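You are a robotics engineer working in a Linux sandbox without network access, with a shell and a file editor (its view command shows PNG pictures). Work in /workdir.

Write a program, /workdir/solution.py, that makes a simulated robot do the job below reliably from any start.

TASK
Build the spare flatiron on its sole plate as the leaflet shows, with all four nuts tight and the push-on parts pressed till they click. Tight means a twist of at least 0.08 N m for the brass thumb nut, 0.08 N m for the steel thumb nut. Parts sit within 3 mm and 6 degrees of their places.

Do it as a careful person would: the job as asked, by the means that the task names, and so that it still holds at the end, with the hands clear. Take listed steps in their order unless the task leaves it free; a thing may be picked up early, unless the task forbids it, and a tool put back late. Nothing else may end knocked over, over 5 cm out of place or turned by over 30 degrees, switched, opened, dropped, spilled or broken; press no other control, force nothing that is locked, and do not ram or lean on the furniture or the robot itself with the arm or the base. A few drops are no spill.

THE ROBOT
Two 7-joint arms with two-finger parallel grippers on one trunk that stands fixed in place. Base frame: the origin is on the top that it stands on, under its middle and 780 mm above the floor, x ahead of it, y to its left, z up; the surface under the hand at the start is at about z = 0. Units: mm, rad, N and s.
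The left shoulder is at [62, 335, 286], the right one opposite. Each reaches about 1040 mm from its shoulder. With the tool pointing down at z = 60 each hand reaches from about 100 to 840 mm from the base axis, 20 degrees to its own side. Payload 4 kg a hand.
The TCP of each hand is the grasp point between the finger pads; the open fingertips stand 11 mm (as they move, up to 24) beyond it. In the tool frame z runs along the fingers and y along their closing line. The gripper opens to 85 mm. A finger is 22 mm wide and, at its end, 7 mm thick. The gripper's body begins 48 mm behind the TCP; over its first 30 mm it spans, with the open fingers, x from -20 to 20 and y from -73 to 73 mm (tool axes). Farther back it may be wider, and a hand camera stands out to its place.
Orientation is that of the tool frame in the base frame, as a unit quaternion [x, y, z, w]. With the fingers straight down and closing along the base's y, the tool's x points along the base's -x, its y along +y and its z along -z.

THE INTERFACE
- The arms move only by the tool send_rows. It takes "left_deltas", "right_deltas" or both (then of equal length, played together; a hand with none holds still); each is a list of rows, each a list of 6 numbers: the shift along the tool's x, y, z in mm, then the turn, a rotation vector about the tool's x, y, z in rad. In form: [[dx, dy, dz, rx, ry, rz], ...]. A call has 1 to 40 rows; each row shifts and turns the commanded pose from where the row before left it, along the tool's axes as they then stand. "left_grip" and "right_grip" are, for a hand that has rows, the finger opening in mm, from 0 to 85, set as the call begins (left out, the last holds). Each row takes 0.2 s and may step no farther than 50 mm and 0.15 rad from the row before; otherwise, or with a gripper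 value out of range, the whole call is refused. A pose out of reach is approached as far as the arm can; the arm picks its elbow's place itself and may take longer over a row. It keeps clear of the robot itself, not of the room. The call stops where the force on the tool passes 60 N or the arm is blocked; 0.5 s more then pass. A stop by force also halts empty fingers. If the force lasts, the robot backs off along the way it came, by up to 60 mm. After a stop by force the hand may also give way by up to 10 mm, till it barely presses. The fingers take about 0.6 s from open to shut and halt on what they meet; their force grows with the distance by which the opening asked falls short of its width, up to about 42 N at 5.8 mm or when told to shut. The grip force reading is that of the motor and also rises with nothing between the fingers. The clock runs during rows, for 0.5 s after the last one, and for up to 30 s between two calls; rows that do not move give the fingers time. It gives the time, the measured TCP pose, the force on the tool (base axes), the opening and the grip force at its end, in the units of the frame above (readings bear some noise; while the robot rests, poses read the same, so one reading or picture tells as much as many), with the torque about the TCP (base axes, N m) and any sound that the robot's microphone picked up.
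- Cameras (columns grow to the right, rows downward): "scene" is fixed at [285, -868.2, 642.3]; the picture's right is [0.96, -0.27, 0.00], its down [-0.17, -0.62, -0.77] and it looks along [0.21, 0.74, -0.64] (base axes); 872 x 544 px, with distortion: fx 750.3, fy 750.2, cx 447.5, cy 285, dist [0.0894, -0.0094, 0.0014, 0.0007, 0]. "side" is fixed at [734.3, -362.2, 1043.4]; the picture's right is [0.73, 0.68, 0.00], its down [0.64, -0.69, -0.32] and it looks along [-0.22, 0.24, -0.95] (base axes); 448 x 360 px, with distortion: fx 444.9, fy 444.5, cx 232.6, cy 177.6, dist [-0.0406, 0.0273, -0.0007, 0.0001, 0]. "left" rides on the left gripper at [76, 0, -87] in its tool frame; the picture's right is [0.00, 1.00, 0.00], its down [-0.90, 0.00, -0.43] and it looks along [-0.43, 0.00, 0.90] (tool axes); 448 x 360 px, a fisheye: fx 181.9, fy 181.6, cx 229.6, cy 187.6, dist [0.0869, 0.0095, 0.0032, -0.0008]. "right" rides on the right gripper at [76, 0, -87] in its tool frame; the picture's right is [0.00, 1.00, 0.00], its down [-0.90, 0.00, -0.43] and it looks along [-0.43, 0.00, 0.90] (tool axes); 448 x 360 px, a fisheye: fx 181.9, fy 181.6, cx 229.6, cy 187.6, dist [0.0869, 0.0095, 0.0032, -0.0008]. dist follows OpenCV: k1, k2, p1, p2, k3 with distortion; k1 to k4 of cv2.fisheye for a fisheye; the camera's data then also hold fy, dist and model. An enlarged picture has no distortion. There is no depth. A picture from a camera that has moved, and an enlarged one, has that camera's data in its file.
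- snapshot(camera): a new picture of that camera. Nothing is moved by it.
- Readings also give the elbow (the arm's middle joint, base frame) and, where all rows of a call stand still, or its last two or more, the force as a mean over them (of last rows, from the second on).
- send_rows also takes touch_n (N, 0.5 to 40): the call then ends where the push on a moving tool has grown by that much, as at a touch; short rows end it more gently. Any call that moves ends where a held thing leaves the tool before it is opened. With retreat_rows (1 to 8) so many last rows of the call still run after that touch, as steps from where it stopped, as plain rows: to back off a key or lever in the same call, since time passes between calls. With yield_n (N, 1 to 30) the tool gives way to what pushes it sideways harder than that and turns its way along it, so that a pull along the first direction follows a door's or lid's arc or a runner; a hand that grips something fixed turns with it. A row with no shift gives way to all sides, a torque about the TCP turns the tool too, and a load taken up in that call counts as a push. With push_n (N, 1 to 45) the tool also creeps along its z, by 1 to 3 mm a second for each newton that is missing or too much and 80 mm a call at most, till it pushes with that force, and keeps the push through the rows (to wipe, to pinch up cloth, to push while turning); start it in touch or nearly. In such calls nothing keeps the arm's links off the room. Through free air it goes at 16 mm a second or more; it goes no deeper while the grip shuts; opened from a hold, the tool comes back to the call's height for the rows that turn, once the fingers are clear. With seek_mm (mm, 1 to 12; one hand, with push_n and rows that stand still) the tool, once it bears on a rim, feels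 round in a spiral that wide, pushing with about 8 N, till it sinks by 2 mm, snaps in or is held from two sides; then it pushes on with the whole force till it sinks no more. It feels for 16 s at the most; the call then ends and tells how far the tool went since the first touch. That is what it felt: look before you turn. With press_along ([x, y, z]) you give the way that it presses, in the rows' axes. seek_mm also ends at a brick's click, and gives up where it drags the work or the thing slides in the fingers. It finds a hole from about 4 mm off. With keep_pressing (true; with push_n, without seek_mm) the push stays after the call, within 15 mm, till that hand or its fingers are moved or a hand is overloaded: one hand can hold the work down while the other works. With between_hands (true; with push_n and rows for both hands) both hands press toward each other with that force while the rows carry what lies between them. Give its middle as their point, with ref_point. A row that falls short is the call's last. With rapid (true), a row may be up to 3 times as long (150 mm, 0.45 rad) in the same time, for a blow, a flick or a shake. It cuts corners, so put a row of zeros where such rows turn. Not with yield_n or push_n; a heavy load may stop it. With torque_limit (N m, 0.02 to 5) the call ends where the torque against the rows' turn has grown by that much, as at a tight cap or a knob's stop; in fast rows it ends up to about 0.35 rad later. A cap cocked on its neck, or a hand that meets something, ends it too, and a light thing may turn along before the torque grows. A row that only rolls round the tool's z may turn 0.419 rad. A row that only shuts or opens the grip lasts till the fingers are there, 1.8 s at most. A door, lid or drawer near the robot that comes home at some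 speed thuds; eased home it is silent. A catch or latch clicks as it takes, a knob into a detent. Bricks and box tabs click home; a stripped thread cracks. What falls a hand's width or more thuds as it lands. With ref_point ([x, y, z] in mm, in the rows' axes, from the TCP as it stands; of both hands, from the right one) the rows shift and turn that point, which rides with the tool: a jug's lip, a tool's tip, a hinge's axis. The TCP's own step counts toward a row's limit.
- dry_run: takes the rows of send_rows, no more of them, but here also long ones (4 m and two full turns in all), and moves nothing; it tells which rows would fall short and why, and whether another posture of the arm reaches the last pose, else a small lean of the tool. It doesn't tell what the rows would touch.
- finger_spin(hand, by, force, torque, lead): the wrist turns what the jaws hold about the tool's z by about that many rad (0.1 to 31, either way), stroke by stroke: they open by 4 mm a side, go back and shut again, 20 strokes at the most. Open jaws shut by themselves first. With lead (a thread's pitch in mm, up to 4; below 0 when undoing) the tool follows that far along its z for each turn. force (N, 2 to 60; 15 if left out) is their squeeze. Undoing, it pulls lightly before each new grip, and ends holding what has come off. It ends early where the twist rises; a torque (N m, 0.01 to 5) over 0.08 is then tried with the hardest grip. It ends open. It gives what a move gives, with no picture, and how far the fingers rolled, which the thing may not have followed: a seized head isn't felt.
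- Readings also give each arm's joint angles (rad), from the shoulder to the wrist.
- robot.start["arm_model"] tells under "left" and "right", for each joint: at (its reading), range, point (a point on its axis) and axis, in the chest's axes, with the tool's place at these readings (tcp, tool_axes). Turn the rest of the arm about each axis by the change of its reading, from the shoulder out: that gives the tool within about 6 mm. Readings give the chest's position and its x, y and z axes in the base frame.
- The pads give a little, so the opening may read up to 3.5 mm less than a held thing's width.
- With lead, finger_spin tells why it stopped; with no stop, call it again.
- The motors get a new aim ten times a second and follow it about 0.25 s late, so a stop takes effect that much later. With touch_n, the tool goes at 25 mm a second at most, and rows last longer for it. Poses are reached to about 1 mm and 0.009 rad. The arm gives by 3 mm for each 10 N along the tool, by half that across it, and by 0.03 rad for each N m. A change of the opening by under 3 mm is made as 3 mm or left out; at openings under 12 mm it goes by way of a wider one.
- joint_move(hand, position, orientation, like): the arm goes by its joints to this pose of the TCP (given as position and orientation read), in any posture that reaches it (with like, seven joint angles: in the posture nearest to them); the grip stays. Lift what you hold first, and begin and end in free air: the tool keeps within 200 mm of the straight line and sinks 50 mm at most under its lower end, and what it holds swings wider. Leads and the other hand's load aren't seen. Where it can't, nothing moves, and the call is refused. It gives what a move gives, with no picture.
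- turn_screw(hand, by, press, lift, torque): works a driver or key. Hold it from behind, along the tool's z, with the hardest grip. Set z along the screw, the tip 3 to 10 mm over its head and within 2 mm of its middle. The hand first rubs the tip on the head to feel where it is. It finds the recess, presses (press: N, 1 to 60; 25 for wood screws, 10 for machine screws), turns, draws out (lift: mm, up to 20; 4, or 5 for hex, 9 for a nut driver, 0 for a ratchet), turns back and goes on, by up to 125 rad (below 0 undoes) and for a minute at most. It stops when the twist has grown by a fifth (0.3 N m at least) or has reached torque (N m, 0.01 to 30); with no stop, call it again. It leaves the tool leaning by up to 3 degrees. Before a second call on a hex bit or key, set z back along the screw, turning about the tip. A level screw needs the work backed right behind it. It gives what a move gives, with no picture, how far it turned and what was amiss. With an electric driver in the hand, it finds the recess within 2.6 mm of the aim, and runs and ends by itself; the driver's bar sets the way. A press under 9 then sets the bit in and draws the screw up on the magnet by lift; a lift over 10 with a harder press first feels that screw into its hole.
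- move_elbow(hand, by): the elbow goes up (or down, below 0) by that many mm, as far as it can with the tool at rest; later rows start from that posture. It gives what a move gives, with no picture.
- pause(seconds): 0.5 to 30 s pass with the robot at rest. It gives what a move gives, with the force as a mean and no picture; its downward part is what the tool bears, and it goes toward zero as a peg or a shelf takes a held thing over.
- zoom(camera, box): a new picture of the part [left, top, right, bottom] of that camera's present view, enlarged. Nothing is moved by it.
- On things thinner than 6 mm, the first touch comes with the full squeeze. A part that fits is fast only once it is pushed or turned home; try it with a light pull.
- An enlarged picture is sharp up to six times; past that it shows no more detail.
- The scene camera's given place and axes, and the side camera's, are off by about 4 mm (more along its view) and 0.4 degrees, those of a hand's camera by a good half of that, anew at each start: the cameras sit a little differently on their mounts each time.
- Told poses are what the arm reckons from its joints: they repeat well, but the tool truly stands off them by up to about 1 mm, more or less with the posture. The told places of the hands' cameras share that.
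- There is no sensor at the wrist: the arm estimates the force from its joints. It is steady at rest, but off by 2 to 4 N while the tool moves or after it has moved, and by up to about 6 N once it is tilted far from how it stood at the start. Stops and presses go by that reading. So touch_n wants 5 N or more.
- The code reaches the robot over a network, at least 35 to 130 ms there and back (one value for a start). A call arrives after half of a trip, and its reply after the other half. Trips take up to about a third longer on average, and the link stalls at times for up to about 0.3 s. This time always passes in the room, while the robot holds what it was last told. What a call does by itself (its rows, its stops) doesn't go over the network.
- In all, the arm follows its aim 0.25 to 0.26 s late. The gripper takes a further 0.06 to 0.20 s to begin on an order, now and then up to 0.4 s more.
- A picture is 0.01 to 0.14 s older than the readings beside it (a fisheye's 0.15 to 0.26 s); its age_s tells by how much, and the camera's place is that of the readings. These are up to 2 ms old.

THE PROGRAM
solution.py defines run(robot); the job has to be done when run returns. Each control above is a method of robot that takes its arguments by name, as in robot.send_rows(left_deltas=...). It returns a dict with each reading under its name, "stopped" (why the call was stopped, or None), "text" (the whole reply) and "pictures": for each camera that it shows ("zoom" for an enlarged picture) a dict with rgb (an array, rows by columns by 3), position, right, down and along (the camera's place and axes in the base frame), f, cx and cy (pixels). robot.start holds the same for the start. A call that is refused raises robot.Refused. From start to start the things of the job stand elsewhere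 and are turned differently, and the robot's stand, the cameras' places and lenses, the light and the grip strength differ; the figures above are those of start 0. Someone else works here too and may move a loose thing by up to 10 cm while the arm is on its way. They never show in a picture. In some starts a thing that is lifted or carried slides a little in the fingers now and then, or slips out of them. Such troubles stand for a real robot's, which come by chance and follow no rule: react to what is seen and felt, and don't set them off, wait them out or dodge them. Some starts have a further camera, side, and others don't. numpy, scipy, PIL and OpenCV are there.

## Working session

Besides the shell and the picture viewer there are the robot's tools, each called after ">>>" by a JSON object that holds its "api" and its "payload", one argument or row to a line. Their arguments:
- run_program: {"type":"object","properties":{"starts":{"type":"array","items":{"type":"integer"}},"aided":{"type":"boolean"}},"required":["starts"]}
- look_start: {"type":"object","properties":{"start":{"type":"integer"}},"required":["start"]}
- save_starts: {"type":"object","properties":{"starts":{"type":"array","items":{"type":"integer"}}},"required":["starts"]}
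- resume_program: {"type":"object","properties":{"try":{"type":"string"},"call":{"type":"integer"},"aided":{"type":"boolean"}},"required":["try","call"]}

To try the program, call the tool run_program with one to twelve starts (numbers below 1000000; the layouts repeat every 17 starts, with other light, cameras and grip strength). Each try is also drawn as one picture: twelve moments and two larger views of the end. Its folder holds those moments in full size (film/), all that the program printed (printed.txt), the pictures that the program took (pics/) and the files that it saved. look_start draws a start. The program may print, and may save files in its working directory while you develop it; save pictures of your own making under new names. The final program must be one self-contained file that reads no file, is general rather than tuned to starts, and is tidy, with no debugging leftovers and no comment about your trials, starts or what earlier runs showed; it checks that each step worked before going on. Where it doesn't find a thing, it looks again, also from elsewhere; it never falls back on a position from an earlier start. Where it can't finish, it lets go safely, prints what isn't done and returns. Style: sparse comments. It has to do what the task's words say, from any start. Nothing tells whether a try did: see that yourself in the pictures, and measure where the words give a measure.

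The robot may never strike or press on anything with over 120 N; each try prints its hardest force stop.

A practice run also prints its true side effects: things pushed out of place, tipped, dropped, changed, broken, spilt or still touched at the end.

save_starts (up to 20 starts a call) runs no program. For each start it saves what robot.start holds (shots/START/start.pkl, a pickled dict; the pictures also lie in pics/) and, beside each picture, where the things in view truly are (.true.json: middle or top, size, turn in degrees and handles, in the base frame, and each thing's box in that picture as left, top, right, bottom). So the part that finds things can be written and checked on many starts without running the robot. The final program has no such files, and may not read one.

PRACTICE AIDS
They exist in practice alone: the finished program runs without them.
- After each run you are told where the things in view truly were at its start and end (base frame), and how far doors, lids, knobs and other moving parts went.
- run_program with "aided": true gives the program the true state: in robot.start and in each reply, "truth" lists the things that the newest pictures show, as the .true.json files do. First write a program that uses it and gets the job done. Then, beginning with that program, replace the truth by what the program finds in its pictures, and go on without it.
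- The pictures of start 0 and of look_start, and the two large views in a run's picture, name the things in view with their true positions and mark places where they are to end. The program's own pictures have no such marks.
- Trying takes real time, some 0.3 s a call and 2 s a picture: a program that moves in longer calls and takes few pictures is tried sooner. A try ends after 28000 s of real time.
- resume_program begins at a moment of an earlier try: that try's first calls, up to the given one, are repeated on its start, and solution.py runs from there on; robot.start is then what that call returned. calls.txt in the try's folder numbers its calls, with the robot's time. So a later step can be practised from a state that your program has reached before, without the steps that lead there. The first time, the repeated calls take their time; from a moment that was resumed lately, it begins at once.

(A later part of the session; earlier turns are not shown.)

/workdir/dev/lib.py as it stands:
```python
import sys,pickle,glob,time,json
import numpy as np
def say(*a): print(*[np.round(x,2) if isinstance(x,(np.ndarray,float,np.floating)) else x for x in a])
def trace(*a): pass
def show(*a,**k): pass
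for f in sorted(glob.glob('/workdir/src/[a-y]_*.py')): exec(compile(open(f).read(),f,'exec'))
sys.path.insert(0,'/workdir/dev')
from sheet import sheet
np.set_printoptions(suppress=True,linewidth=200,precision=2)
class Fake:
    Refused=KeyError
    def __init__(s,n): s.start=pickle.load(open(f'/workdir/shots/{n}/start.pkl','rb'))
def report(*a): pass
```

```bash
cd /workdir && grep -vE "views #|  end |nut truth|held|pins|touch|grip|arm found no" runs/020_start14/log.txt | cut -c1-420 | head -80
```

```text
[0 0s] board 0.84 [504. -52.   9.] 45.0
[9 6s] calibration right [ 0.89 -1.72 -4.18] [-0.13 -0.   -0.  ] 0.92
[18 12s] calibration left [ 3.42  0.96 -1.27] [-0.01 -0.11  0.11] 0.85
[18 12s] ===== element real 17 cpu 2
[75 133s] survey [501.93 -49.55   8.47] 45.12 0.78 0.74 [0.94 0.95 0.98]
[75 133s] review 16  heating_element:76/t0 deck:71/t0 handle:65/t0 pressure_plate:63/t0 cover:59/t0 spacer:66/t0 brass_nut:65/t0 terminal_block:61/t0 lamp_cap:61/t90 steel_nut:60/t0 thermostat:56/t0 knob:55/t180 steel_nut:54/t0 spindle:53/t90 bulb:45/t0!T88 fuse:44/t0 | leads cord:32 cord:25
[86 178s] measure heating element [-0.02 -0.35  0.26] [ 0.   -0.    0.08] 0.87 0.0
[86 178s] plan True left w 56 tool [-0.  0. -1.] sink -1.0 goal [-0.71 -0.71  0.   -0.    0.   -1.  ]
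[110 203s] inspect [-0.85 -0.35 -0.22] [0.36 0.03 0.24] 0.89
[110 203s] ===== plate real 314 cpu 37
[117 208s] measure pressure plate [ 0.4  -0.01  0.17] [-0.    0.    0.03] 0.88 0.0
[117 208s] plan True left w 56 tool [-0. -0. -1.] sink -1.0 goal [-0.71 -0.71  0.   -0.   -0.   -1.  ]
[141 233s] inspect [-0.25 -0.44 -0.29] [ 0.07 -0.04  0.34] 0.89
[141 233s] ===== left brass nut real 365 cpu 39
[151 254s] review 2  brass_nut:56/t0 | leads brass:32 terminal:31 spindle:31 terminal:30 lamp:26 terminal:25 bulb:26
[156 267s] measure brass nut [-0.26 -0.13  0.34] [ 0.  0. -0.] 0.78 0.0
[156 267s] plan True right w 16 tool [-0.  0. -1.] sink -1.0 goal [ 0.86  0.5  -0.   -0.    0.   -1.  ]
[170 285s] strokes right -217.14 2.09
[176 298s] inspect [0.28 0.1  4.23] [-0.    0.   -0.05] 0.76
[207 386s] inspect [ 0.43 -0.57  1.68] [-0.    0.   -0.02] 0.78
[207 386s] nut 4.23 1.68 4.0
[232 433s] inspect [ 0.36 -0.39  0.31] [-0.    0.    0.05] 0.74
[232 433s] nut 1.68 0.31 1.67
[257 480s] inspect [ 0.19 -0.06 -0.2 ] [-0.   -0.   -0.03] 0.75
[257 480s] nut 0.31 -0.2 1.67
[257 480s] ===== right brass nut real 923 cpu 51
[264 503s] review 2  terminal_block:38/t136!FAR123 | leads terminal:38 terminal:30 spindle:28 terminal:25 terminal:24
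[271 532s] review 2  brass_nut:34/t180!FAR3 | leads brass:34 terminal:26 terminal:26
[278 557s] review 2  brass_nut:34/t0!T90 | leads brass:34 terminal:29 terminal:27 terminal:24
[285 584s] review 2  brass_nut:38/t171!T90 | leads brass:38 terminal:27 terminal:26
[291 608s] measure brass nut [-0.52  0.87 -0.01] [ 2.34 -8.92 -0.  ] 0.38 0.0
[291 608s] plan False right w 16 tool [-0.15 -0.15 -0.98] sink -1.03 goal [ 0.98 -0.    0.21  0.21 -0.   -0.98]
[299 621s] put down [ 0.94  0.18 -0.12] [-1.1 -0.8  9.7]
[307 629s] review 2  | leads brass:29 bulb:28
[315 664s] review 2  | leads terminal:30 terminal:30 terminal:27
[323 693s] review 2  | leads brass:31
[331 714s] review 2  | leads brass:30
[338 728s] review 2  | leads brass:30
[444 938s] survey [502.51 -48.64   8.63] 45.13 0.72 0.44 [0.89 0.89 0.92]
[444 938s] review 30  deck:57/t0 cover:55/t0 handle:52/t0 spacer:62/t180 lamp_cap:60/t90 terminal_block:59/t0 knob:55/t180 thermostat:51/t0 steel_nut:50/t0 steel_nut:46/t0 spindle:45/t90 bulb:44/t0!FAR3 fuse:39/t0 | leads brass:36 cord:32 brass:25 cord:25
[453 983s] review 2  steel_nut:65/t0 | leads terminal:32 brass:29 terminal:28
[459 1000s] review 2  brass_nut:38/t149!FAR108 | leads brass:38 terminal:30 bulb:27
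[465 1016s] review 2  | leads brass:32 terminal:30 terminal:25 bulb:24
[471 1032s] review 2  | leads brass:31 terminal:30 bulb:26 terminal:25
[477 1049s] review 2  brass_nut:34/t180!FAR108 | leads brass:34 terminal:32 bulb:25
[485 1078s] review 2  bulb:65/t10!T88 terminal_block:48/t176!FAR4 brass_nut:44/t90 steel_nut:37/t98!FAR231 cord_sleeve:35/t26 | leads terminal:48 brass:44 steel:41 bulb:37 steel:37 terminal:35 cord:35 terminal:32 terminal:31 terminal:31 spindle:28 spacer:27 terminal:26 bulb:25 steel:25 steel:26
[492 1106s] review 2  brass_nut:59/t90 | leads
[498 1120s] measure brass nut [ 0.1  -0.2  -0.07] [0.   0.   0.62] 0.69 90.0
[498 1120s] plan False right w 10 tool [-0. -0. -1.] sink -0.0 goal [-0. -1.  0. -0. -0. -1.]
[506 1135s] put down [0.01 0.1  0.39] [ 0.9 -1.3  1.3]
[516 1161s] review 2  brass_nut:51/t90 | leads
[522 1177s] measure brass nut [ 0.84  0.02 -0.51] [-0.   -0.    1.28] 0.64 90.0
[522 1177s] plan False right w 16 tool [ 0.54  0.   -0.84] sink 2.55 goal [-0.    0.54  0.84  0.    0.84 -0.54]
[530 1191s] put down [ 0.3  -0.01  0.09] [1.1 0.6 6.2]
[541 1208s] review 2  brass_nut:70/t0 | leads bulb:25
[546 1217s] measure brass nut [ 0.27 -0.01  0.08] [-0.  0.  0.] 0.74 0.0
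[546 1217s] plan True right w 16 tool [-0. -0. -1.] sink -1.0 goal [ 0.87 -0.5  -0.   -0.   -0.   -1.  ]
[560 1234s] strokes right -291.43 2.09
[566 1244s] inspect [-0.07 -0.24  5.38] [ 0.   -0.    0.02] 0.72
[605 1348s] inspect [-0.16 -0.85  0.36] [0.   0.   0.01] 0.79
[605 1348s] nut 5.38 0.36 5.34
[629 1393s] inspect [ 0.11 -0.3  -0.19] [ 0.   -0.    0.04] 0.81
[629 1393s] nut 0.36 -0.19 1.67
[629 1393s] ===== spacer real 2319 cpu 235
[638 1421s] review 2  spacer:80/t0 | leads terminal:33 thermostat:30 terminal:26 bulb:32
[648 1452s] measure spacer [ 0.07 -0.7   0.61] [ 0.  0. -0.] 0.84 0.0
[648 1452s] plan True left w 14 tool [-0. -0. -1.] sink -1.0 goal [-0.86 -0.5   0.   -0.   -0.   -1.  ]
[667 1475s] inspect [-0.07  0.12  0.01] [ 0.76 -0.66 -0.  ] 0.82
[667 1475s] ===== thermostat real 2440 cpu 247
[675 1490s] review 2  bulb:56/t16!FAR361 | leads bulb:37 steel:25 bulb:25 terminal:26
[682 1509s] review 2  steel_nut:34/t77!FAR184 | leads steel:34 terminal:26
[764 1603s] FAILED thermostat Traceback (most recent call last):
  File "solution.py", line 2153, in run
    try: B.build(name)
         ~~~~~~~^^^^^^
  File "solution.py", line 2017, in build
    raise Hopeless(trouble or 'it cannot be brought upright')

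[766 1608s] ===== spindle real 2608 cpu 267
[773 1621s] review 2  spindle:61/t90 terminal_block:36/t163!FAR105 | leads terminal:37 terminal:31
```

```bash
cd /workdir && grep "views #" runs/020_start14/log.txt | awk '{printf "%s%s:%s_%s  ", $1,$4,$5,$6}'; rm -f pics/s.png; python3 dev/v.py 020_start14 6 0.6 "[19,20,21,22,23,25,26,27,28]"
```

```text
[75#0:review_  [86#1:pick_heating  [96#2:pins_heating  [99#3:held_heating  [110#4:inspect_heating  [117#5:pick_pressure  [127#6:pins_pressure  [130#7:held_pressure  [141#8:inspect_pressure  [151#9:review_  [156#10:pick_brass  [164#11:pins_brass  [166#12:held_brass  [176#13:inspect_brass  [207#14:inspect_brass  [232#15:inspect_brass  [257#16:inspect_brass  [264#17:review_  [271#18:review_  [278#19:review_  [285#20:review_  [291#21:pick_brass  [297#22:held_brass  [307#23:review_  [315#24:review_  [323#25:review_  [331#26:review_  [338#27:review_  [444#28:review_  [453#29:review_  [459#30:review_  [465#31:review_  [471#32:review_  [477#33:review_  [485#34:review_  [492#35:review_  [498#36:pick_brass  [504#37:held_brass  [516#38:review_  [522#39:pick_brass  [528#40:held_brass  [541#41:review_  [546#42:pick_brass  [554#43:pins_brass  [556#44:held_brass  [566#45:inspect_brass  [605#46:inspect_brass  [629#47:inspect_brass  [638#48:review_  [648#49:pick_spacer  [656#50:pins_spacer  [658#51:held_spacer  [667#52:inspect_spacer  [675#53:review_  [682#54:review_  [773#55:review_  [780#56:end_  45
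```

View /workdir/pics/s.png

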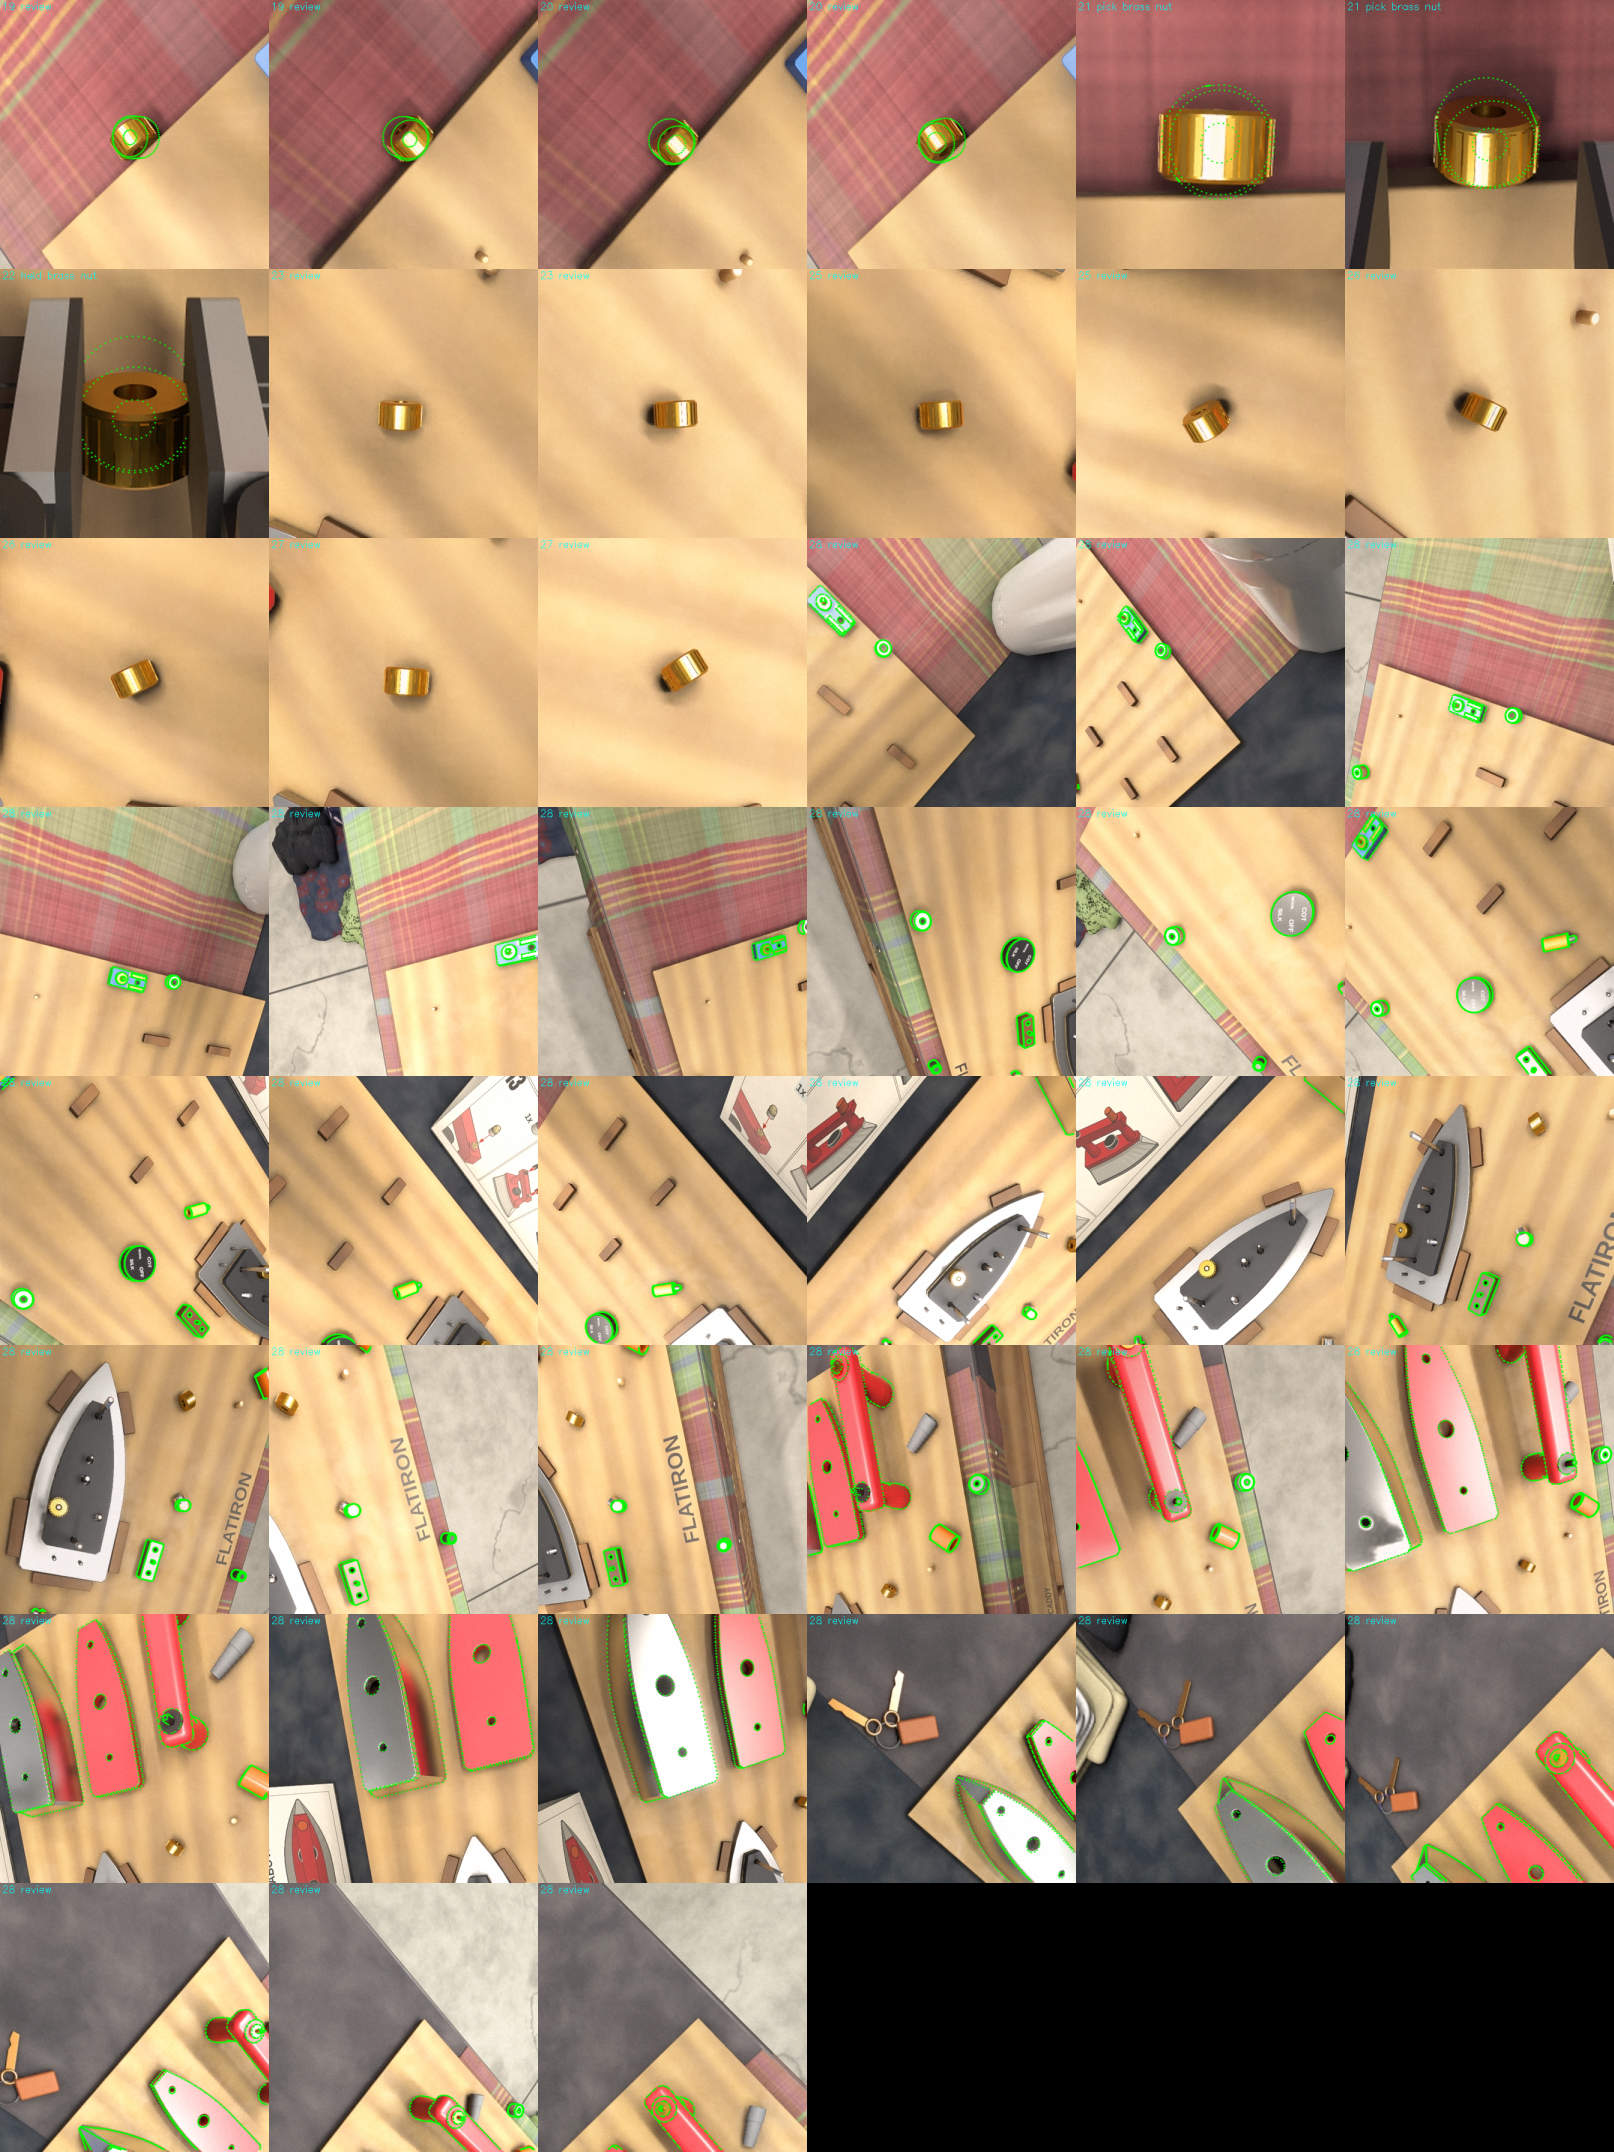

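```bash
cd /workdir && grep -vE "views #|  end |nut truth|held|leads.*XX" runs/020_start2/log.txt | cut -c1-175 | awk '/===== right brass/,/===== cover/' | grep -vE "pins|touch|inspect" | sed 's/| leads.*//' | head -120
```

```text
[248 455s] ===== right brass nut real 871 cpu 51
[254 464s] review 2  brass_nut:62/t90 terminal_block:45/t136!FAR364 
[254 464s] TROUBLE right brass nut there is no way to grasp it
[263 484s] review 2  spacer:72/t0 knob:57/t180 thermostat:54/t0 bulb:53/t0!FAR320 brass_nut:43/t0!T90 spindle:39/t0!FAR136 steel_nut:35/t180!FAR3 
[270 506s] review 2  brass_nut:60/t90 
[277 522s] review 2  brass_nut:62/t90 
[282 535s] measure brass nut [-0.18 -0.2  -0.23] [-0.   -0.    0.82] 0.75 90.0
[282 535s] plan False right w 10 tool [-0.11 -0.17 -0.98] sink 0.0 goal [-0. -1. -0. -0.  0. -1.]
[285 540s] grip 10.1 36.9 [-1.5  0.4  1.2] [-0.05  0.27  0.  ]
[290 549s] put down [-0.25  0.01  0.18] [-1.8  0.   2. ]
[300 582s] review 2  brass_nut:49/t90 
[306 593s] measure brass nut [-0.1  -0.36 -0.  ] [-0.   0.  -0.2] 0.74 90.0
[306 593s] plan False right w 10 tool [-0.  0. -1.] sink -0.0 goal [-0. -1.  0. -0. -0. -1.]
[309 598s] grip 10.1 36.5 [-1.3  0.4  1.7] [0.32 0.39 0.18]
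[314 603s] put down [ 0.4   0.28 -0.21] [-2.5 -0.3  2.4]
[324 637s] review 2  brass_nut:51/t90 
[330 649s] measure brass nut [-0.01 -0.07  0.33] [-0.    0.   -1.15] 0.73 90.0
[330 649s] plan False right w 10 tool [-0.  0. -1.] sink 0.0 goal [-0. -1.  0. -0. -0. -1.]
[333 653s] grip 10.1 37.3 [-1.3  0.5  0.8] [-0.41 -0.47  0.05]
[338 659s] put down [-0.6  -0.66 -0.04] [-1.1  0.2  1.6]
[348 691s] review 2  brass_nut:52/t90 
[354 704s] measure brass nut [-0.04 -0.25  0.12] [-0.    0.   -1.65] 0.72 90.0
[354 704s] plan False right w 10 tool [-0.  0. -1.] sink -0.0 goal [-0. -1.  0. -0.  0. -1.]
[357 708s] grip 10.1 36.9 [-1.6  0.   2. ] [-0.27 -0.14  0.73]
[362 714s] put down [0.4  0.15 0.1 ] [-0.6  0.4  1. ]
[372 747s] review 2  brass_nut:50/t90 
[378 758s] measure brass nut [0.12 0.05 0.17] [0.  0.  0.8] 0.75 90.0
[378 758s] plan False right w 10 tool [-0.  0. -1.] sink -0.0 goal [-0. -1.  0. -0.  0. -1.]
[381 763s] grip 10.1 36.9 [-1.4  1.   1. ] [-0.28 -0.2   0.08]
[386 768s] put down [ 0.2   0.29 -0.06] [-1.5  0.   1.4]
[396 801s] review 2  brass_nut:52/t90 
[402 813s] measure brass nut [-0.21 -0.15  0.14] [ 0.   -0.    0.65] 0.74 90.0
[402 813s] plan False right w 10 tool [-0. -0. -1.] sink -0.0 goal [-0. -1. -0. -0.  0. -1.]
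[405 817s] grip 10.1 36.8 [-1.3 -0.1  1.9] [-0.24 -0.62  0.13]
[410 823s] put down [-0.07 -0.42 -0.18] [-2.3  0.3  1.7]
[420 856s] review 2  brass_nut:50/t90 
[426 868s] measure brass nut [ 0.11 -0.26  0.29] [-0.    0.   -0.52] 0.73 90.0
[426 868s] plan False right w 10 tool [-0.  0. -1.] sink 0.0 goal [-0. -1.  0. -0. -0. -1.]
[429 873s] grip 10.1 37.1 [-1.6 -0.1  0.9] [-0.13 -0.17  0.24]
[434 878s] put down [-0.24  0.17  0.03] [-1.5 -0.4  1.8]
[444 911s] review 2  brass_nut:51/t90 
[450 924s] measure brass nut [ 0.32 -0.26  0.32] [-0.   -0.   -0.45] 0.73 90.0
[450 924s] plan False right w 10 tool [-0.  0. -1.] sink 0.0 goal [-0. -1.  0. -0.  0. -1.]
[453 928s] grip 10.1 37.1 [-1.1  0.4  1.1] [ 0.25 -0.09  0.39]
[458 934s] put down [-0.36  0.31  0.03] [-2.5  0.7  2.1]
[468 966s] review 2  brass_nut:49/t90 
[474 977s] measure brass nut [-0.03 -0.17  0.69] [ 0.    0.   -0.05] 0.73 90.0
[474 977s] plan False right w 10 tool [-0.  0. -1.] sink 0.0 goal [-0. -1.  0. -0.  0. -1.]
[477 982s] grip 10.1 37.2 [-1.  -0.5  1.5] [-0.42 -0.16 -0.25]
[482 987s] put down [ 0.5  -0.03 -0.02] [-1.5 -0.3  1.9]
[492 1020s] review 2  brass_nut:48/t90 
[498 1031s] measure brass nut [ 0.03 -0.38  0.25] [0.   0.   1.38] 0.72 90.0
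[498 1031s] plan False right w 10 tool [-0.  0. -1.] sink 0.0 goal [-0. -1.  0. -0. -0. -1.]
[501 1036s] grip 10.1 37.0 [-0.6 -0.5  1.7] [ 0.31 -0.28  0.02]
[506 1041s] put down [0.67 0.12 0.09] [-0.6 -0.2  1.4]
[516 1074s] review 2  brass_nut:51/t90 
[522 1087s] measure brass nut [-0.07 -0.33 -0.22] [-0.   -0.    0.46] 0.76 90.0
[522 1087s] plan False right w 10 tool [ 0. -0. -1.] sink 0.0 goal [-0. -1. -0. -0.  0. -1.]
[525 1092s] grip 10.1 36.5 [-0.4 -0.2  0.5] [-0.1  -0.46 -0.04]
[530 1097s] put down [-0.2  0.1 -0.2] [-0.7 -0.5  1.2]
[540 1130s] review 2  brass_nut:49/t90 
[546 1141s] measure brass nut [ 0.02 -0.27  0.03] [0.   0.   0.41] 0.74 90.0
[546 1141s] plan False right w 10 tool [-0.  0. -1.] sink 0.0 goal [-0. -1.  0. -0. -0. -1.]
[549 1145s] grip 10.1 37.1 [-0.6  0.6  2.1] [-0.04 -0.26  0.64]
[554 1151s] put down [-0.03 -0.58 -0.03] [-1.7  0.7  1.7]
[564 1184s] review 2  brass_nut:51/t90 
[570 1196s] measure brass nut [ 0.2  -0.07  0.4 ] [-0.   -0.   -0.69] 0.75 90.0
[570 1196s] plan False right w 10 tool [-0.  0. -1.] sink -0.0 goal [-0. -1.  0. -0.  0. -1.]
[573 1201s] grip 10.1 36.3 [-1.2 -0.9  0.8] [-0.1   0.33  0.53]
[578 1206s] put down [ 0.37 -0.11  0.47] [0.  1.  1.8]
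[580 1209s] FAILED right brass nut Traceback (most recent call last):
  File "solution.py", line 2153, in run
    try: B.build(name)
         ~~~~~~~^^^^^^
  File "solution.py", line 2017, in build
    raise Hopeless(trouble or 'it cannot be brought upright')
<run_path>.Hopeless: it cannot be brought upright

[583 1217s] ===== spacer real 1840 cpu 138
[589 1224s] review 2  spacer:80/t180 
[594 1232s] measure spacer [ 0.03 -0.35  0.28] [ 0.  0. -0.] 0.87 0.0
[594 1232s] plan True right w 14 tool [-0.  0. -1.] sink -1.0 goal [-0.97  0.26  0.   -0.   -0.   -1.  ]
[597 1236s] grip 13.7 37.0 [-0.6 -0.2  2.5] [-0.05 -0.16 -0.28]
[614 1259s] ===== thermostat real 1900 cpu 145
[621 1280s] review 2  thermostat:65/t0 
[627 1307s] measure thermostat [-0.07  0.    0.32] [ 0.    0.   -0.01] 0.7 0.0
[627 1307s] plan True right w 18 tool [-0.  0. -1.] sink -1.0 goal [ 0.71  0.71 -0.   -0.   -0.   -1.  ]
[630 1311s] grip 18.1 36.8 [-1.4 -0.7  0.9] [0.07 0.33 0.51]
[637 1321s] TROUBLE thermostat the part slid in the fingers
[644 1331s] put down [-0.61  0.01  0.5 ] [-0.8 -0.3  1.3]
[654 1346s] review 2  knob:61/t180 spindle:54/t90 thermostat:53/t0 bulb:38/t9!FAR360 fuse:34/t0 
[661 1366s] review 2  thermostat:64/t0 
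[666 1377s] measure thermostat [ 0.05 -0.1  -0.52] [ 0.   -0.    0.05] 0.65 0.0
[666 1377s] plan True right w 18 tool [ 0.  0. -1.] sink -2.0 goal [ 0.71  0.7  -0.   -0.   -0.   -1.  ]
[669 1381s] grip 18.1 36.5 [-0.4 -0.5  1.5] [ 0.03 -0.2   0.2 ]
[685 1398s] ===== spindle real 2095 cpu 174
[693 1424s] review 2  spindle:58/t90 
[699 1444s] measure spindle [ 0.29 -0.12 -0.05] [ 0.    0.   -0.24] 0.65 90.0
[699 1444s] plan True right w 12 tool [ 0.16 -0.14 -0.98] sink -2.28 goal [-0.1   0.18  0.98 -0.48  0.85 -0.21]
[702 1448s] grip 11.5 37.1 [0.  0.5 1.2] [ 0.23  0.09 -0.36]
[712 1460s]   press 8 [-0.5 -0.6  4.8] [-0.29 -0.23 -2.64] [-0.1  0.2 -0.1] 11.5
[713 1462s]   press 16 [0.1 0.1 9.4] [-0.75 -0.63 -6.34] [-0.1  0.  -0.4] 11.5
[714 1464s]    reply send_rows {'right_deltas': '8 rows'} |  | heard: snap
[714 1464s]   press 24 [-0.9 -1.2 21.5] [ -1.6   -1.33 -14.34] [-0.6 -0.6 -1.9] 11.5
[723 1474s] ===== block real 2227 cpu 178
[728 1479s] measure terminal block [0.22 0.34 0.4 ] [0.   0.   0.04] 0.34 135.53
[728 1479s] plan False right w 42 tool [ 0.  0. -1.] sink -3.95 goal [-0.35  0.61 -0.71  0.36 -0.62 -0.7 ]
[731 1484s] grip 0.0 30.2 [-0.8  0.1  1.1] [0.45 0.11 0.18]
[733 1486s] TROUBLE block the fingers did not close on the part
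[743 1505s] review 2  knob:59/t0 steel_nut:39/t180!T90 terminal_block:34/t146!FAR429 
[751 1552s] review 2  terminal_block:55/t0 
[761 1577s] measure terminal block [-0.29  0.32 -0.01] [-0.    0.   -0.78] 0.47 0.0
[761 1577s] plan True left w 42 tool [-0.  0. -1.] sink -2.5 goal [ 0.71  0.7  -0.   -0.   -0.   -1.  ]
[764 1582s] grip 42.0 36.9 [-0.5  1.6  0.9] [0.24 0.27 0.29]
[772 1596s] TROUBLE block the part slid in the fingers
[780 1612s] put down [ 0.59 -0.13 -1.04] [-1.   0.4  5.3]
[792 1632s] review 2  terminal_block:63/t0 knob:60/t180 brass_nut:51/t6!FAR11 bulb:41/t91!FAR363 steel_nut:38/t74!FAR221 
[798 1648s] review 2  terminal_block:71/t0 
[803 1657s] measure terminal block [-0.13  0.07 -0.65] [0. 0. 0.] 0.69 0.0
[803 1657s] plan True right w 42 tool [-0. -0. -1.] sink -2.5 goal [ 0.71  0.7  -0.   -0.   -0.   -1.  ]
```

```bash
cd /workdir && for s in 2 5; do echo "--- $s"; grep -vE "  end |nut truth|press " runs/020_start$s/log.txt | cut -c1-175 | awk '/===== handle/,/TROUBLE bulb the fingers/' | sed 's/| leads.*//' | head -62; done; grep -h "review 16" runs/020_start{2,5}/log.txt | cut -c1-400
```

```text
--- 2
[1569 3250s] ===== handle real 5186 cpu 399
[1581 3269s] measure handle [0.22 1.31 0.7 ] [ 0.    0.   -0.04] 0.61 91.43
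[1581 3269s]    views #142 pick handle
[1581 3269s] plan False left w 26.4 tool [ 0.31 -0.55 -0.78] sink -1.21 goal [ 0.61 -0.    0.79  0.79 -0.   -0.61]
[1584 3274s] grip 26.9 36.9 [-2.   0.3 -1.5] [ 0.48  0.16 -0.15]
[1589 3281s]   held [ 0.39 -0.09 -0.27] [ 0.38  0.22 -0.07] 0.74 26.9
[1589 3281s]   held [ 0.46 -0.11 -0.37] [ 0.43  0.23 -0.04] 0.74 26.9
[1589 3281s]    views #143 held handle
[1591 3284s] put down [0.31 0.05 0.02] [-3.9  0.6  2.7]
[1601 3307s] review 2  handle:59/t0 
[1601 3307s]    views #144 review
[1611 3330s] measure handle [-0.41 -0.79 -0.07] [-0.    0.   -0.01] 0.81 0.0
[1611 3330s]    views #145 pick handle
[1611 3330s] plan True right w 24 tool [ 0. -0. -1.] sink -50.0 goal [ 0.71  0.71 -0.   -0.   -0.   -1.  ]
[1614 3335s] grip 24.8 37.3 [-0.4  0.2  1.8] [-0.25  0.32  0.5 ]
[1621 3341s] pins [-0.49 -1.8   0.31] [-0.    0.   -0.16] 0.89 4
[1621 3341s]    views #146 pins handle
[1624 3343s]   held [ 0.39 -0.35  0.4 ] [ 0.2  -1.68  0.13] 0.58 24.8
[1624 3343s]   held [0.25 0.04 4.5 ] [-0.13 -0.32 -0.  ] 0.81 24.8
[1624 3343s]    views #147 held handle
[1624 3343s] TROUBLE handle the part slid in the fingers
[1630 3352s]   held [ 0.1  -0.04 -0.23] [ 0.05  0.14 -0.03] 0.86 24.8
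[1630 3352s]   held [ 0.12 -0.04 -0.28] [ 0.06  0.18 -0.03] 0.86 24.8
[1630 3352s]    views #148 held handle
[1632 3355s] put down [-0.64 -0.16  0.25] [-1.   0.2  1.4]
[1641 3374s] review 2  handle:50/t0 bulb:37/t8!FAR317 
[1641 3374s]    views #149 review
[1648 3392s] measure handle [-0.28  0.78 -0.44] [ 0.   -0.    0.09] 0.57 0.0
[1648 3392s]    views #150 pick handle
[1648 3392s] plan True right w 24 tool [ 0. -0. -1.] sink -50.0 goal [ 0.71  0.7  -0.   -0.   -0.   -1.  ]
[1651 3397s] grip 24.8 36.2 [-1.4  0.1  1.9] [-0.05  0.41  0.12]
[1658 3403s] pins [ 0.2  -0.03 -0.14] [-0.   0.   0.1] 0.89 4
[1658 3403s]    views #151 pins handle
[1661 3406s]   held [-0.33  0.03 -0.54] [ 0.   -0.46 -0.04] 0.62 24.8
[1661 3406s]   held [ 0.3   0.03 -0.84] [ 0.01 -0.38 -0.05] 0.61 24.8
[1661 3406s]    views #152 held handle
[1663 3409s] touch [ 0.4  -0.26  3.03] [-0.4 -0.9  1.8]
[1676 3420s] inspect [0.49 0.34 1.98] [-0.25 -0.1  -0.07] 0.57
[1676 3420s]    views #153 inspect handle
[1680 3427s] top [ 0.22  0.21 -0.16]
[1684 3434s]    reply send_rows {'right_deltas': '8 rows'} |  | heard: snap
[1693 3441s] inspect [0.31 0.36 0.73] [-0.07  0.03 -0.05] 0.56
[1693 3441s]    views #154 inspect handle
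[1693 3441s] ===== bulb real 5583 cpu 431
[1700 3454s] review 2  bulb:57/t17!FAR3 
[1700 3454s]    views #155 review
[1706 3468s] measure bulb [ 0.37 -0.35  0.98] [4.68 8.04 0.36] 0.68 26.51
[1706 3468s]    views #156 pick bulb
[1706 3468s] plan True right w 12 tool [-0.37  0.25 -0.89] sink -5.25 goal [-0.71  0.71  0.   -0.   -0.   -1.  ]
[1709 3472s] grip 12.0 36.7 [-1.6 -1.8 -0.4] [-0.01  0.24 -0.38]
[1714 3481s] pins [ 0.64  0.27 -0.19] [ 0.  0. -0.] 0.46 2
[1714 3481s]    views #157 pins bulb
[1716 3483s]   held [-0.6  -0.02 -0.03] [-0.    0.11 -0.  ] 0.47 12.0
[1716 3483s]   held [-1.91 -0.06 -1.53] [ -0.   -25.51  -0.  ] 0.63 12.0
[1716 3483s]    views #158 held bulb
[1716 3483s] TROUBLE bulb the part slid in the fingers
[1722 3494s]   held [-0.01 -0.03 -0.03] [-0.   -0.16 -0.  ] 0.76 12.0
[1722 3494s]   held [ 0.46 -0.02 -0.76] [-0.  -0.9 -0. ] 0.75 12.0
[1722 3494s]    views #159 held bulb
[1725 3498s] put down [0.69 0.44 5.71] [ 0.5 -0.6  0.7]
[1734 3510s] review 2  bulb:56/t0!FAR4 brass_nut:35/t180!FAR78 
[1734 3510s]    views #160 review
--- 5
[1425 3146s] ===== handle real 5196 cpu 340
[1433 3156s] measure handle [ 1.13 -0.35  0.5 ] [ 0.   -0.   -0.09] 0.62 91.43
[1433 3156s]    views #128 pick handle
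[1433 3156s] plan False right w 26.4 tool [ 0.  0. -1.] sink 3.87 goal [-0.5  -0.87 -0.    0.    0.   -1.  ]
[1436 3161s] grip 26.8 47.1 [-2.3 -0.2 -1. ] [ 0.47 -0.63  0.51]
[1441 3171s]   held [ 0.2  -0.08 -0.24] [ 0.05  0.33 -0.16] 0.59 26.8
[1441 3171s]   held [ 0.39 -0.07 -0.5 ] [ 0.16  0.37 -0.08] 0.59 26.8
[1441 3171s]    views #129 held handle
[1443 3174s] put down [-0.14  0.38  1.67] [-4.   0.5 -0.7]
[1453 3198s] review 2  handle:65/t91 
[1453 3198s]    views #130 review
[1461 3226s] measure handle [-0.25 -0.15  0.55] [0.   0.   0.12] 0.77 91.43
[1461 3226s]    views #131 pick handle
[1461 3226s] plan False right w 26.4 tool [-0.32 -0.54 -0.78] sink -0.9 goal [-0.   -0.61 -0.79  0.    0.79 -0.61]
[1464 3231s] grip 26.8 46.8 [-2.4  1.7 -0.7] [-0.27  0.88  0.13]
[1468 3236s]   held [ 0.06 -0.04 -0.09] [-0.13 -0.41  0.11] 0.74 26.8
[1468 3236s]   held [ 0.16 -0.05 -0.26] [-0.05 -0.38  0.15] 0.74 26.8
[1468 3236s]    views #132 held handle
[1470 3240s] put down [-0.1   0.46  1.23] [-2.3  1.7 -1.1]
[1479 3251s] review 2  handle:50/t0 
[1479 3251s]    views #133 review
[1487 3271s] measure handle [-0.58 -1.07 -0.54] [-0.4  -0.29  0.09] 0.5 0.0
[1487 3271s]    views #134 pick handle
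[1487 3271s] plan True right w 24 tool [-0. -0. -1.] sink -50.0 goal [ 0.72  0.7  -0.   -0.   -0.   -1.  ]
[1490 3276s] grip 25.2 46.9 [-3.2  0.  -0.9] [-0.65 -0.13  0.38]
[1497 3281s] pins [ 0.21 -0.09  0.02] [-0.    0.   -0.19] 0.92 4
[1497 3281s]    views #135 pins handle
[1500 3284s]   held [-0.06  0.01 -0.1 ] [-0.02 -0.68  0.25] 0.59 25.2
[1500 3284s]   held [1.02 0.01 0.  ] [ 0.01 -0.77  0.25] 0.59 25.2
[1500 3284s]    views #136 held handle
[1502 3287s] touch [-0.3  -0.    2.96] [-4.2 -0.3  0.5]
[1505 3292s]    reply send_rows {'right_deltas': '8 rows'} |  | heard: snap
[1515 3299s] inspect [0.19 0.11 0.86] [-0.08 -0.04 -0.15] 0.56
[1515 3299s]    views #137 inspect handle
[1515 3299s] ===== bulb real 5487 cpu 366
[1521 3306s] review 2  bulb:51/t91 
[1521 3306s]    views #138 review
[1526 3312s] measure bulb [-0.08  0.61 -0.15] [ 0.01 -0.   -0.63] 0.63 90.69
[1526 3312s]    views #139 pick bulb
[1526 3312s] plan True right w 12 tool [-0. -0. -1.] sink -2.81 goal [-0.    0.01 -1.   -0.24  0.97  0.01]
[1529 3317s] grip 12.0 47.0 [-2.4  0.3  0. ] [ 0.46 -0.6  -0.04]
[1534 3325s] pins [-0.36  1.04  0.54] [ 0. -0. -0.] 0.41 2
[1534 3325s]    views #140 pins bulb
[1536 3327s]   held [0.54 0.05 0.06] [-0.   -0.07  0.02] 0.66 12.0
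[1536 3327s]   held [ 1.61  0.08 -1.83] [-0.   -2.8   0.03] 0.77 12.0
[1536 3327s]    views #141 held bulb
[1538 3329s] touch [0.19 0.39 8.05] [-2.   1.1 -1.8]
[1539 3330s] touch [-0.28  0.03  8.14] [-2.7  0.  -1.1]
[1546 3337s] pins [ 0.15 -1.75 -0.68] [ 0. -0. -0.] 0.42 2
[1546 3337s]    views #142 pins bulb
[1548 3339s]   held [ 0.04  0.07 -0.08] [-0.    0.04  0.02] 0.65 12.0
[1548 3339s]   held [ 1.17  0.06 -2.08] [-0.   -2.72  0.03] 0.77 12.0
[1548 3339s]    views #143 held bulb
[1550 3341s] touch [ 0.26 -0.13  8.73] [-2.4 -0.7 -0.1]
[1551 3342s] touch [ 0.36 -0.33  8.73] [-1.6 -1.1 -0.4]
[1552 3343s] TROUBLE bulb it does not go over its pins
[1557 3351s]   held [ 0.07 -0.   -0.13] [-0.   -0.11  0.  ] 0.77 12.0
[1557 3351s]   held [ 0.54 -0.01 -0.93] [-0.   -0.84  0.01] 0.8 12.0
[1557 3351s]    views #144 held bulb
[1559 3354s] put down [-0.49 -0.26  0.37] [-1.6  0.6 -0.3]
[1569 3371s] review 2  bulb:53/t0!T88 cord_sleeve:39/t2 
[1569 3371s]    views #145 review
[80 141s] review 16  deck:68/t0 heating_element:68/t0 pressure_plate:68/t0 cover:63/t2 handle:53/t91 terminal_block:66/t0 spacer:58/t165!T0 lamp_cap:58/t90 knob:57/t180 steel_nut:54/t0 thermostat:51/t168!FAR6 bulb:49/t0!FAR5 spindle:46/t90 brass_nut:45/t0 fuse:44/t0 cord_sleeve:43/t73 brass_nut:38/t90 steel_nut:37/t90!FAR4 | leads
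[75 121s] review 16  heating_element:76/t0 deck:70/t0 pressure_plate:65/t0 handle:65/t91 cover:59/t0 brass_nut:70/t0 brass_nut:65/t0 spacer:64/t0 lamp_cap:61/t90 steel_nut:56/t0 terminal_block:56/t165!FAR6 knob:55/t0 steel_nut:54/t0 fuse:49/t0 thermostat:49/t0 bulb:46/t0!T90 spindle:40/t113!FAR6 cord_sleeve:39/t95 | leads
```

```bash
cd /workdir && for s in 0 2 4 5 10 14; do echo "--- $s"; grep -E "nut truth|\] nut |strokes|===== .*nut|===== spacer|===== knob|crack" runs/020_start$s/log.txt | awk '/nut truth/{printf " %s/%s",$5,$6; next} /strokes/{printf " st%s",$6; next} /=====/{printf "\n%s %s:",$4,$5; next} {printf " [%s>%s @%s]",$4,$5,$6}' | grep st[0-9]; done
```

```text
--- 0
left brass: st1.99 [4.28>1.86 @4.13] 34.0/-135.0 33.0/111.0 33.0/0.0 33.0/-115.0 33.0/135.0 32.0/20.0 [1.86>-0.11 @1.91] 32.0/-135.0 32.0/-166.0 32.0/-167.0 32.0/-167.0 32.0/-167.0 32.0/-168.0 [-0.11>-0.85 @1.91]
right brass: st2.09 [5.82>1.21 @5.67] 32.0/119.0 32.0/0.0 32.0/-83.0 32.0/-83.0 32.0/-84.0 [1.21>0.88 @1.67]
front steel: st2.79 [5.71>1.1 @5.78] 71.0/-94.0 71.0/151.0 71.0/151.0 71.0/151.0 [1.1>0.08 @1.78] 71.0/135.0 71.0/134.0 71.0/134.0 71.0/134.0 [0.08>-0.2 @1.78]
rear steel: st2.79 [4.31>1.44 @4.45] 72.0/21.0 72.0/-139.0 72.0/66.0 71.0/-94.0 [1.44>0.74 @1.78]
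--- 2
left brass: st1.99 [5.43>1.24 @5.41] 33.0/-25.0 32.0/-135.0 32.0/111.0 32.0/26.0 32.0/25.0 32.0/24.0 [1.24>0.4 @1.91]
front steel: st2.79 [4.45>1.55 @4.45] 72.0/-19.0 72.0/-179.0 72.0/27.0 71.0/-133.0 [1.55>0.21 @1.78] 71.0/89.0 71.0/89.0 71.0/88.0 71.0/88.0 [0.21>-0.08 @1.78]
rear steel: st2.79 [5.38>1.22 @5.34] 72.0/1.0 71.0/-153.0 71.0/75.0 71.0/69.0 [1.22>-0.55 @1.78] 71.0/53.0 71.0/53.0 71.0/53.0 71.0/53.0 [-0.55>-0.43 @1.78]
--- 4
left brass: st1.99 [6.0>1.61 @5.72] 32.0/0.0 32.0/-114.0 32.0/164.0 32.0/164.0 32.0/164.0 32.0/162.0 [1.61>0.16 @1.91] 32.0/143.0 32.0/143.0 32.0/143.0 32.0/143.0 32.0/143.0 32.0/143.0 [0.16>0.22 @1.91]
right brass: st1.99 [5.21>1.73 @5.09] 33.0/61.0 33.0/-54.0 32.0/-164.0 32.0/81.0 32.0/2.0 32.0/2.0 [1.73>0.38 @1.91] 32.0/-15.0 32.0/-15.0 32.0/-15.0 32.0/-16.0 32.0/-16.0 32.0/-16.0 [0.38>0.58 @1.91]
front steel: st2.79 [4.89>1.07 @4.9] 72.0/-43.0 72.0/162.0 71.0/2.0 71.0/-133.0 [1.07>0.05 @1.78] 71.0/-152.0 71.0/-152.0 71.0/-152.0 71.0/-153.0 [0.05>0.1 @1.78]
rear steel: st2.79 [5.15>2.27 @4.89] [2.27>0.32 @2.22] 71.0/113.0 71.0/113.0 71.0/113.0 71.0/112.0 [0.32>0.67 @1.78]
--- 5
left brass: st1.99 [5.21>1.13 @5.09] 33.0/65.0 33.0/-45.0 32.0/-160.0 32.0/90.0 32.0/17.0 32.0/16.0 [1.13>-0.25 @1.91] 32.0/-8.0 32.0/-8.0 32.0/-8.0 32.0/-8.0 32.0/-8.0 32.0/-8.0 [-0.25>0.13 @1.91]
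right brass: st2.09 [5.96>1.79 @5.67] 32.0/76.0 32.0/-29.0 32.0/-150.0 32.0/-175.0 32.0/-176.0 [1.79>0.21 @1.67] 32.0/163.0 32.0/163.0 32.0/163.0 32.0/163.0 32.0/163.0 [0.21>0.37 @1.67]
front steel: st2.79 [4.89>1.02 @4.89] 72.0/-94.0 72.0/112.0 71.0/-48.0 71.0/-163.0 [1.02>-0.13 @1.78] 71.0/179.0 71.0/179.0 71.0/179.0 71.0/179.0 [-0.13>0.21 @1.78]
rear steel: st2.79 [4.73>1.64 @4.45] 72.0/-113.0 72.0/87.0 72.0/-68.0 71.0/132.0 [1.64>-0.07 @1.78] 71.0/10.0 71.0/9.0 71.0/10.0 71.0/9.0 [-0.07>-0.41 @1.78]
--- 10
left brass: st1.99 [5.01>1.76 @4.77] 33.0/156.0 33.0/45.0 33.0/-70.0 32.0/-180.0 32.0/65.0 32.0/-7.0 [1.76>0.21 @1.91] 32.0/-22.0 32.0/-23.0 32.0/-23.0 32.0/-23.0 32.0/-23.0 32.0/-23.0 [0.21>-0.29 @1.91]
right brass: st2.09 [5.93>0.55 @5.67] 32.0/-39.0 32.0/-163.0 32.0/133.0 32.0/129.0 32.0/129.0 [0.55>0.29 @1.67]
front steel: st2.79 [5.22>2.0 @5.34] 72.0/111.0 71.0/-49.0 71.0/174.0 71.0/174.0 [2.0>0.58 @1.78] 71.0/157.0 71.0/157.0 71.0/157.0 71.0/157.0 [0.58>0.74 @1.78]
rear steel: st2.79 [4.95>1.87 @4.89] 72.0/-139.0 72.0/66.0 71.0/-94.0 71.0/149.0 [1.87>0.4 @1.78] 71.0/135.0 71.0/135.0 71.0/135.0 71.0/135.0 [0.4>0.08 @1.78]
--- 14
left brass: st2.09 [4.23>1.68 @4.0] 34.0/75.0 33.0/-44.0 33.0/-165.0 33.0/78.0 33.0/-44.0 [1.68>0.31 @1.67] 32.0/141.0 32.0/29.0 32.0/11.0 32.0/9.0 32.0/9.0 [0.31>-0.2 @1.67]
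right brass: st2.09 [5.38>0.36 @5.34] 33.0/-16.0 32.0/-135.0 32.0/105.0 32.0/31.0 32.0/31.0 [0.36>-0.19 @1.67]
```

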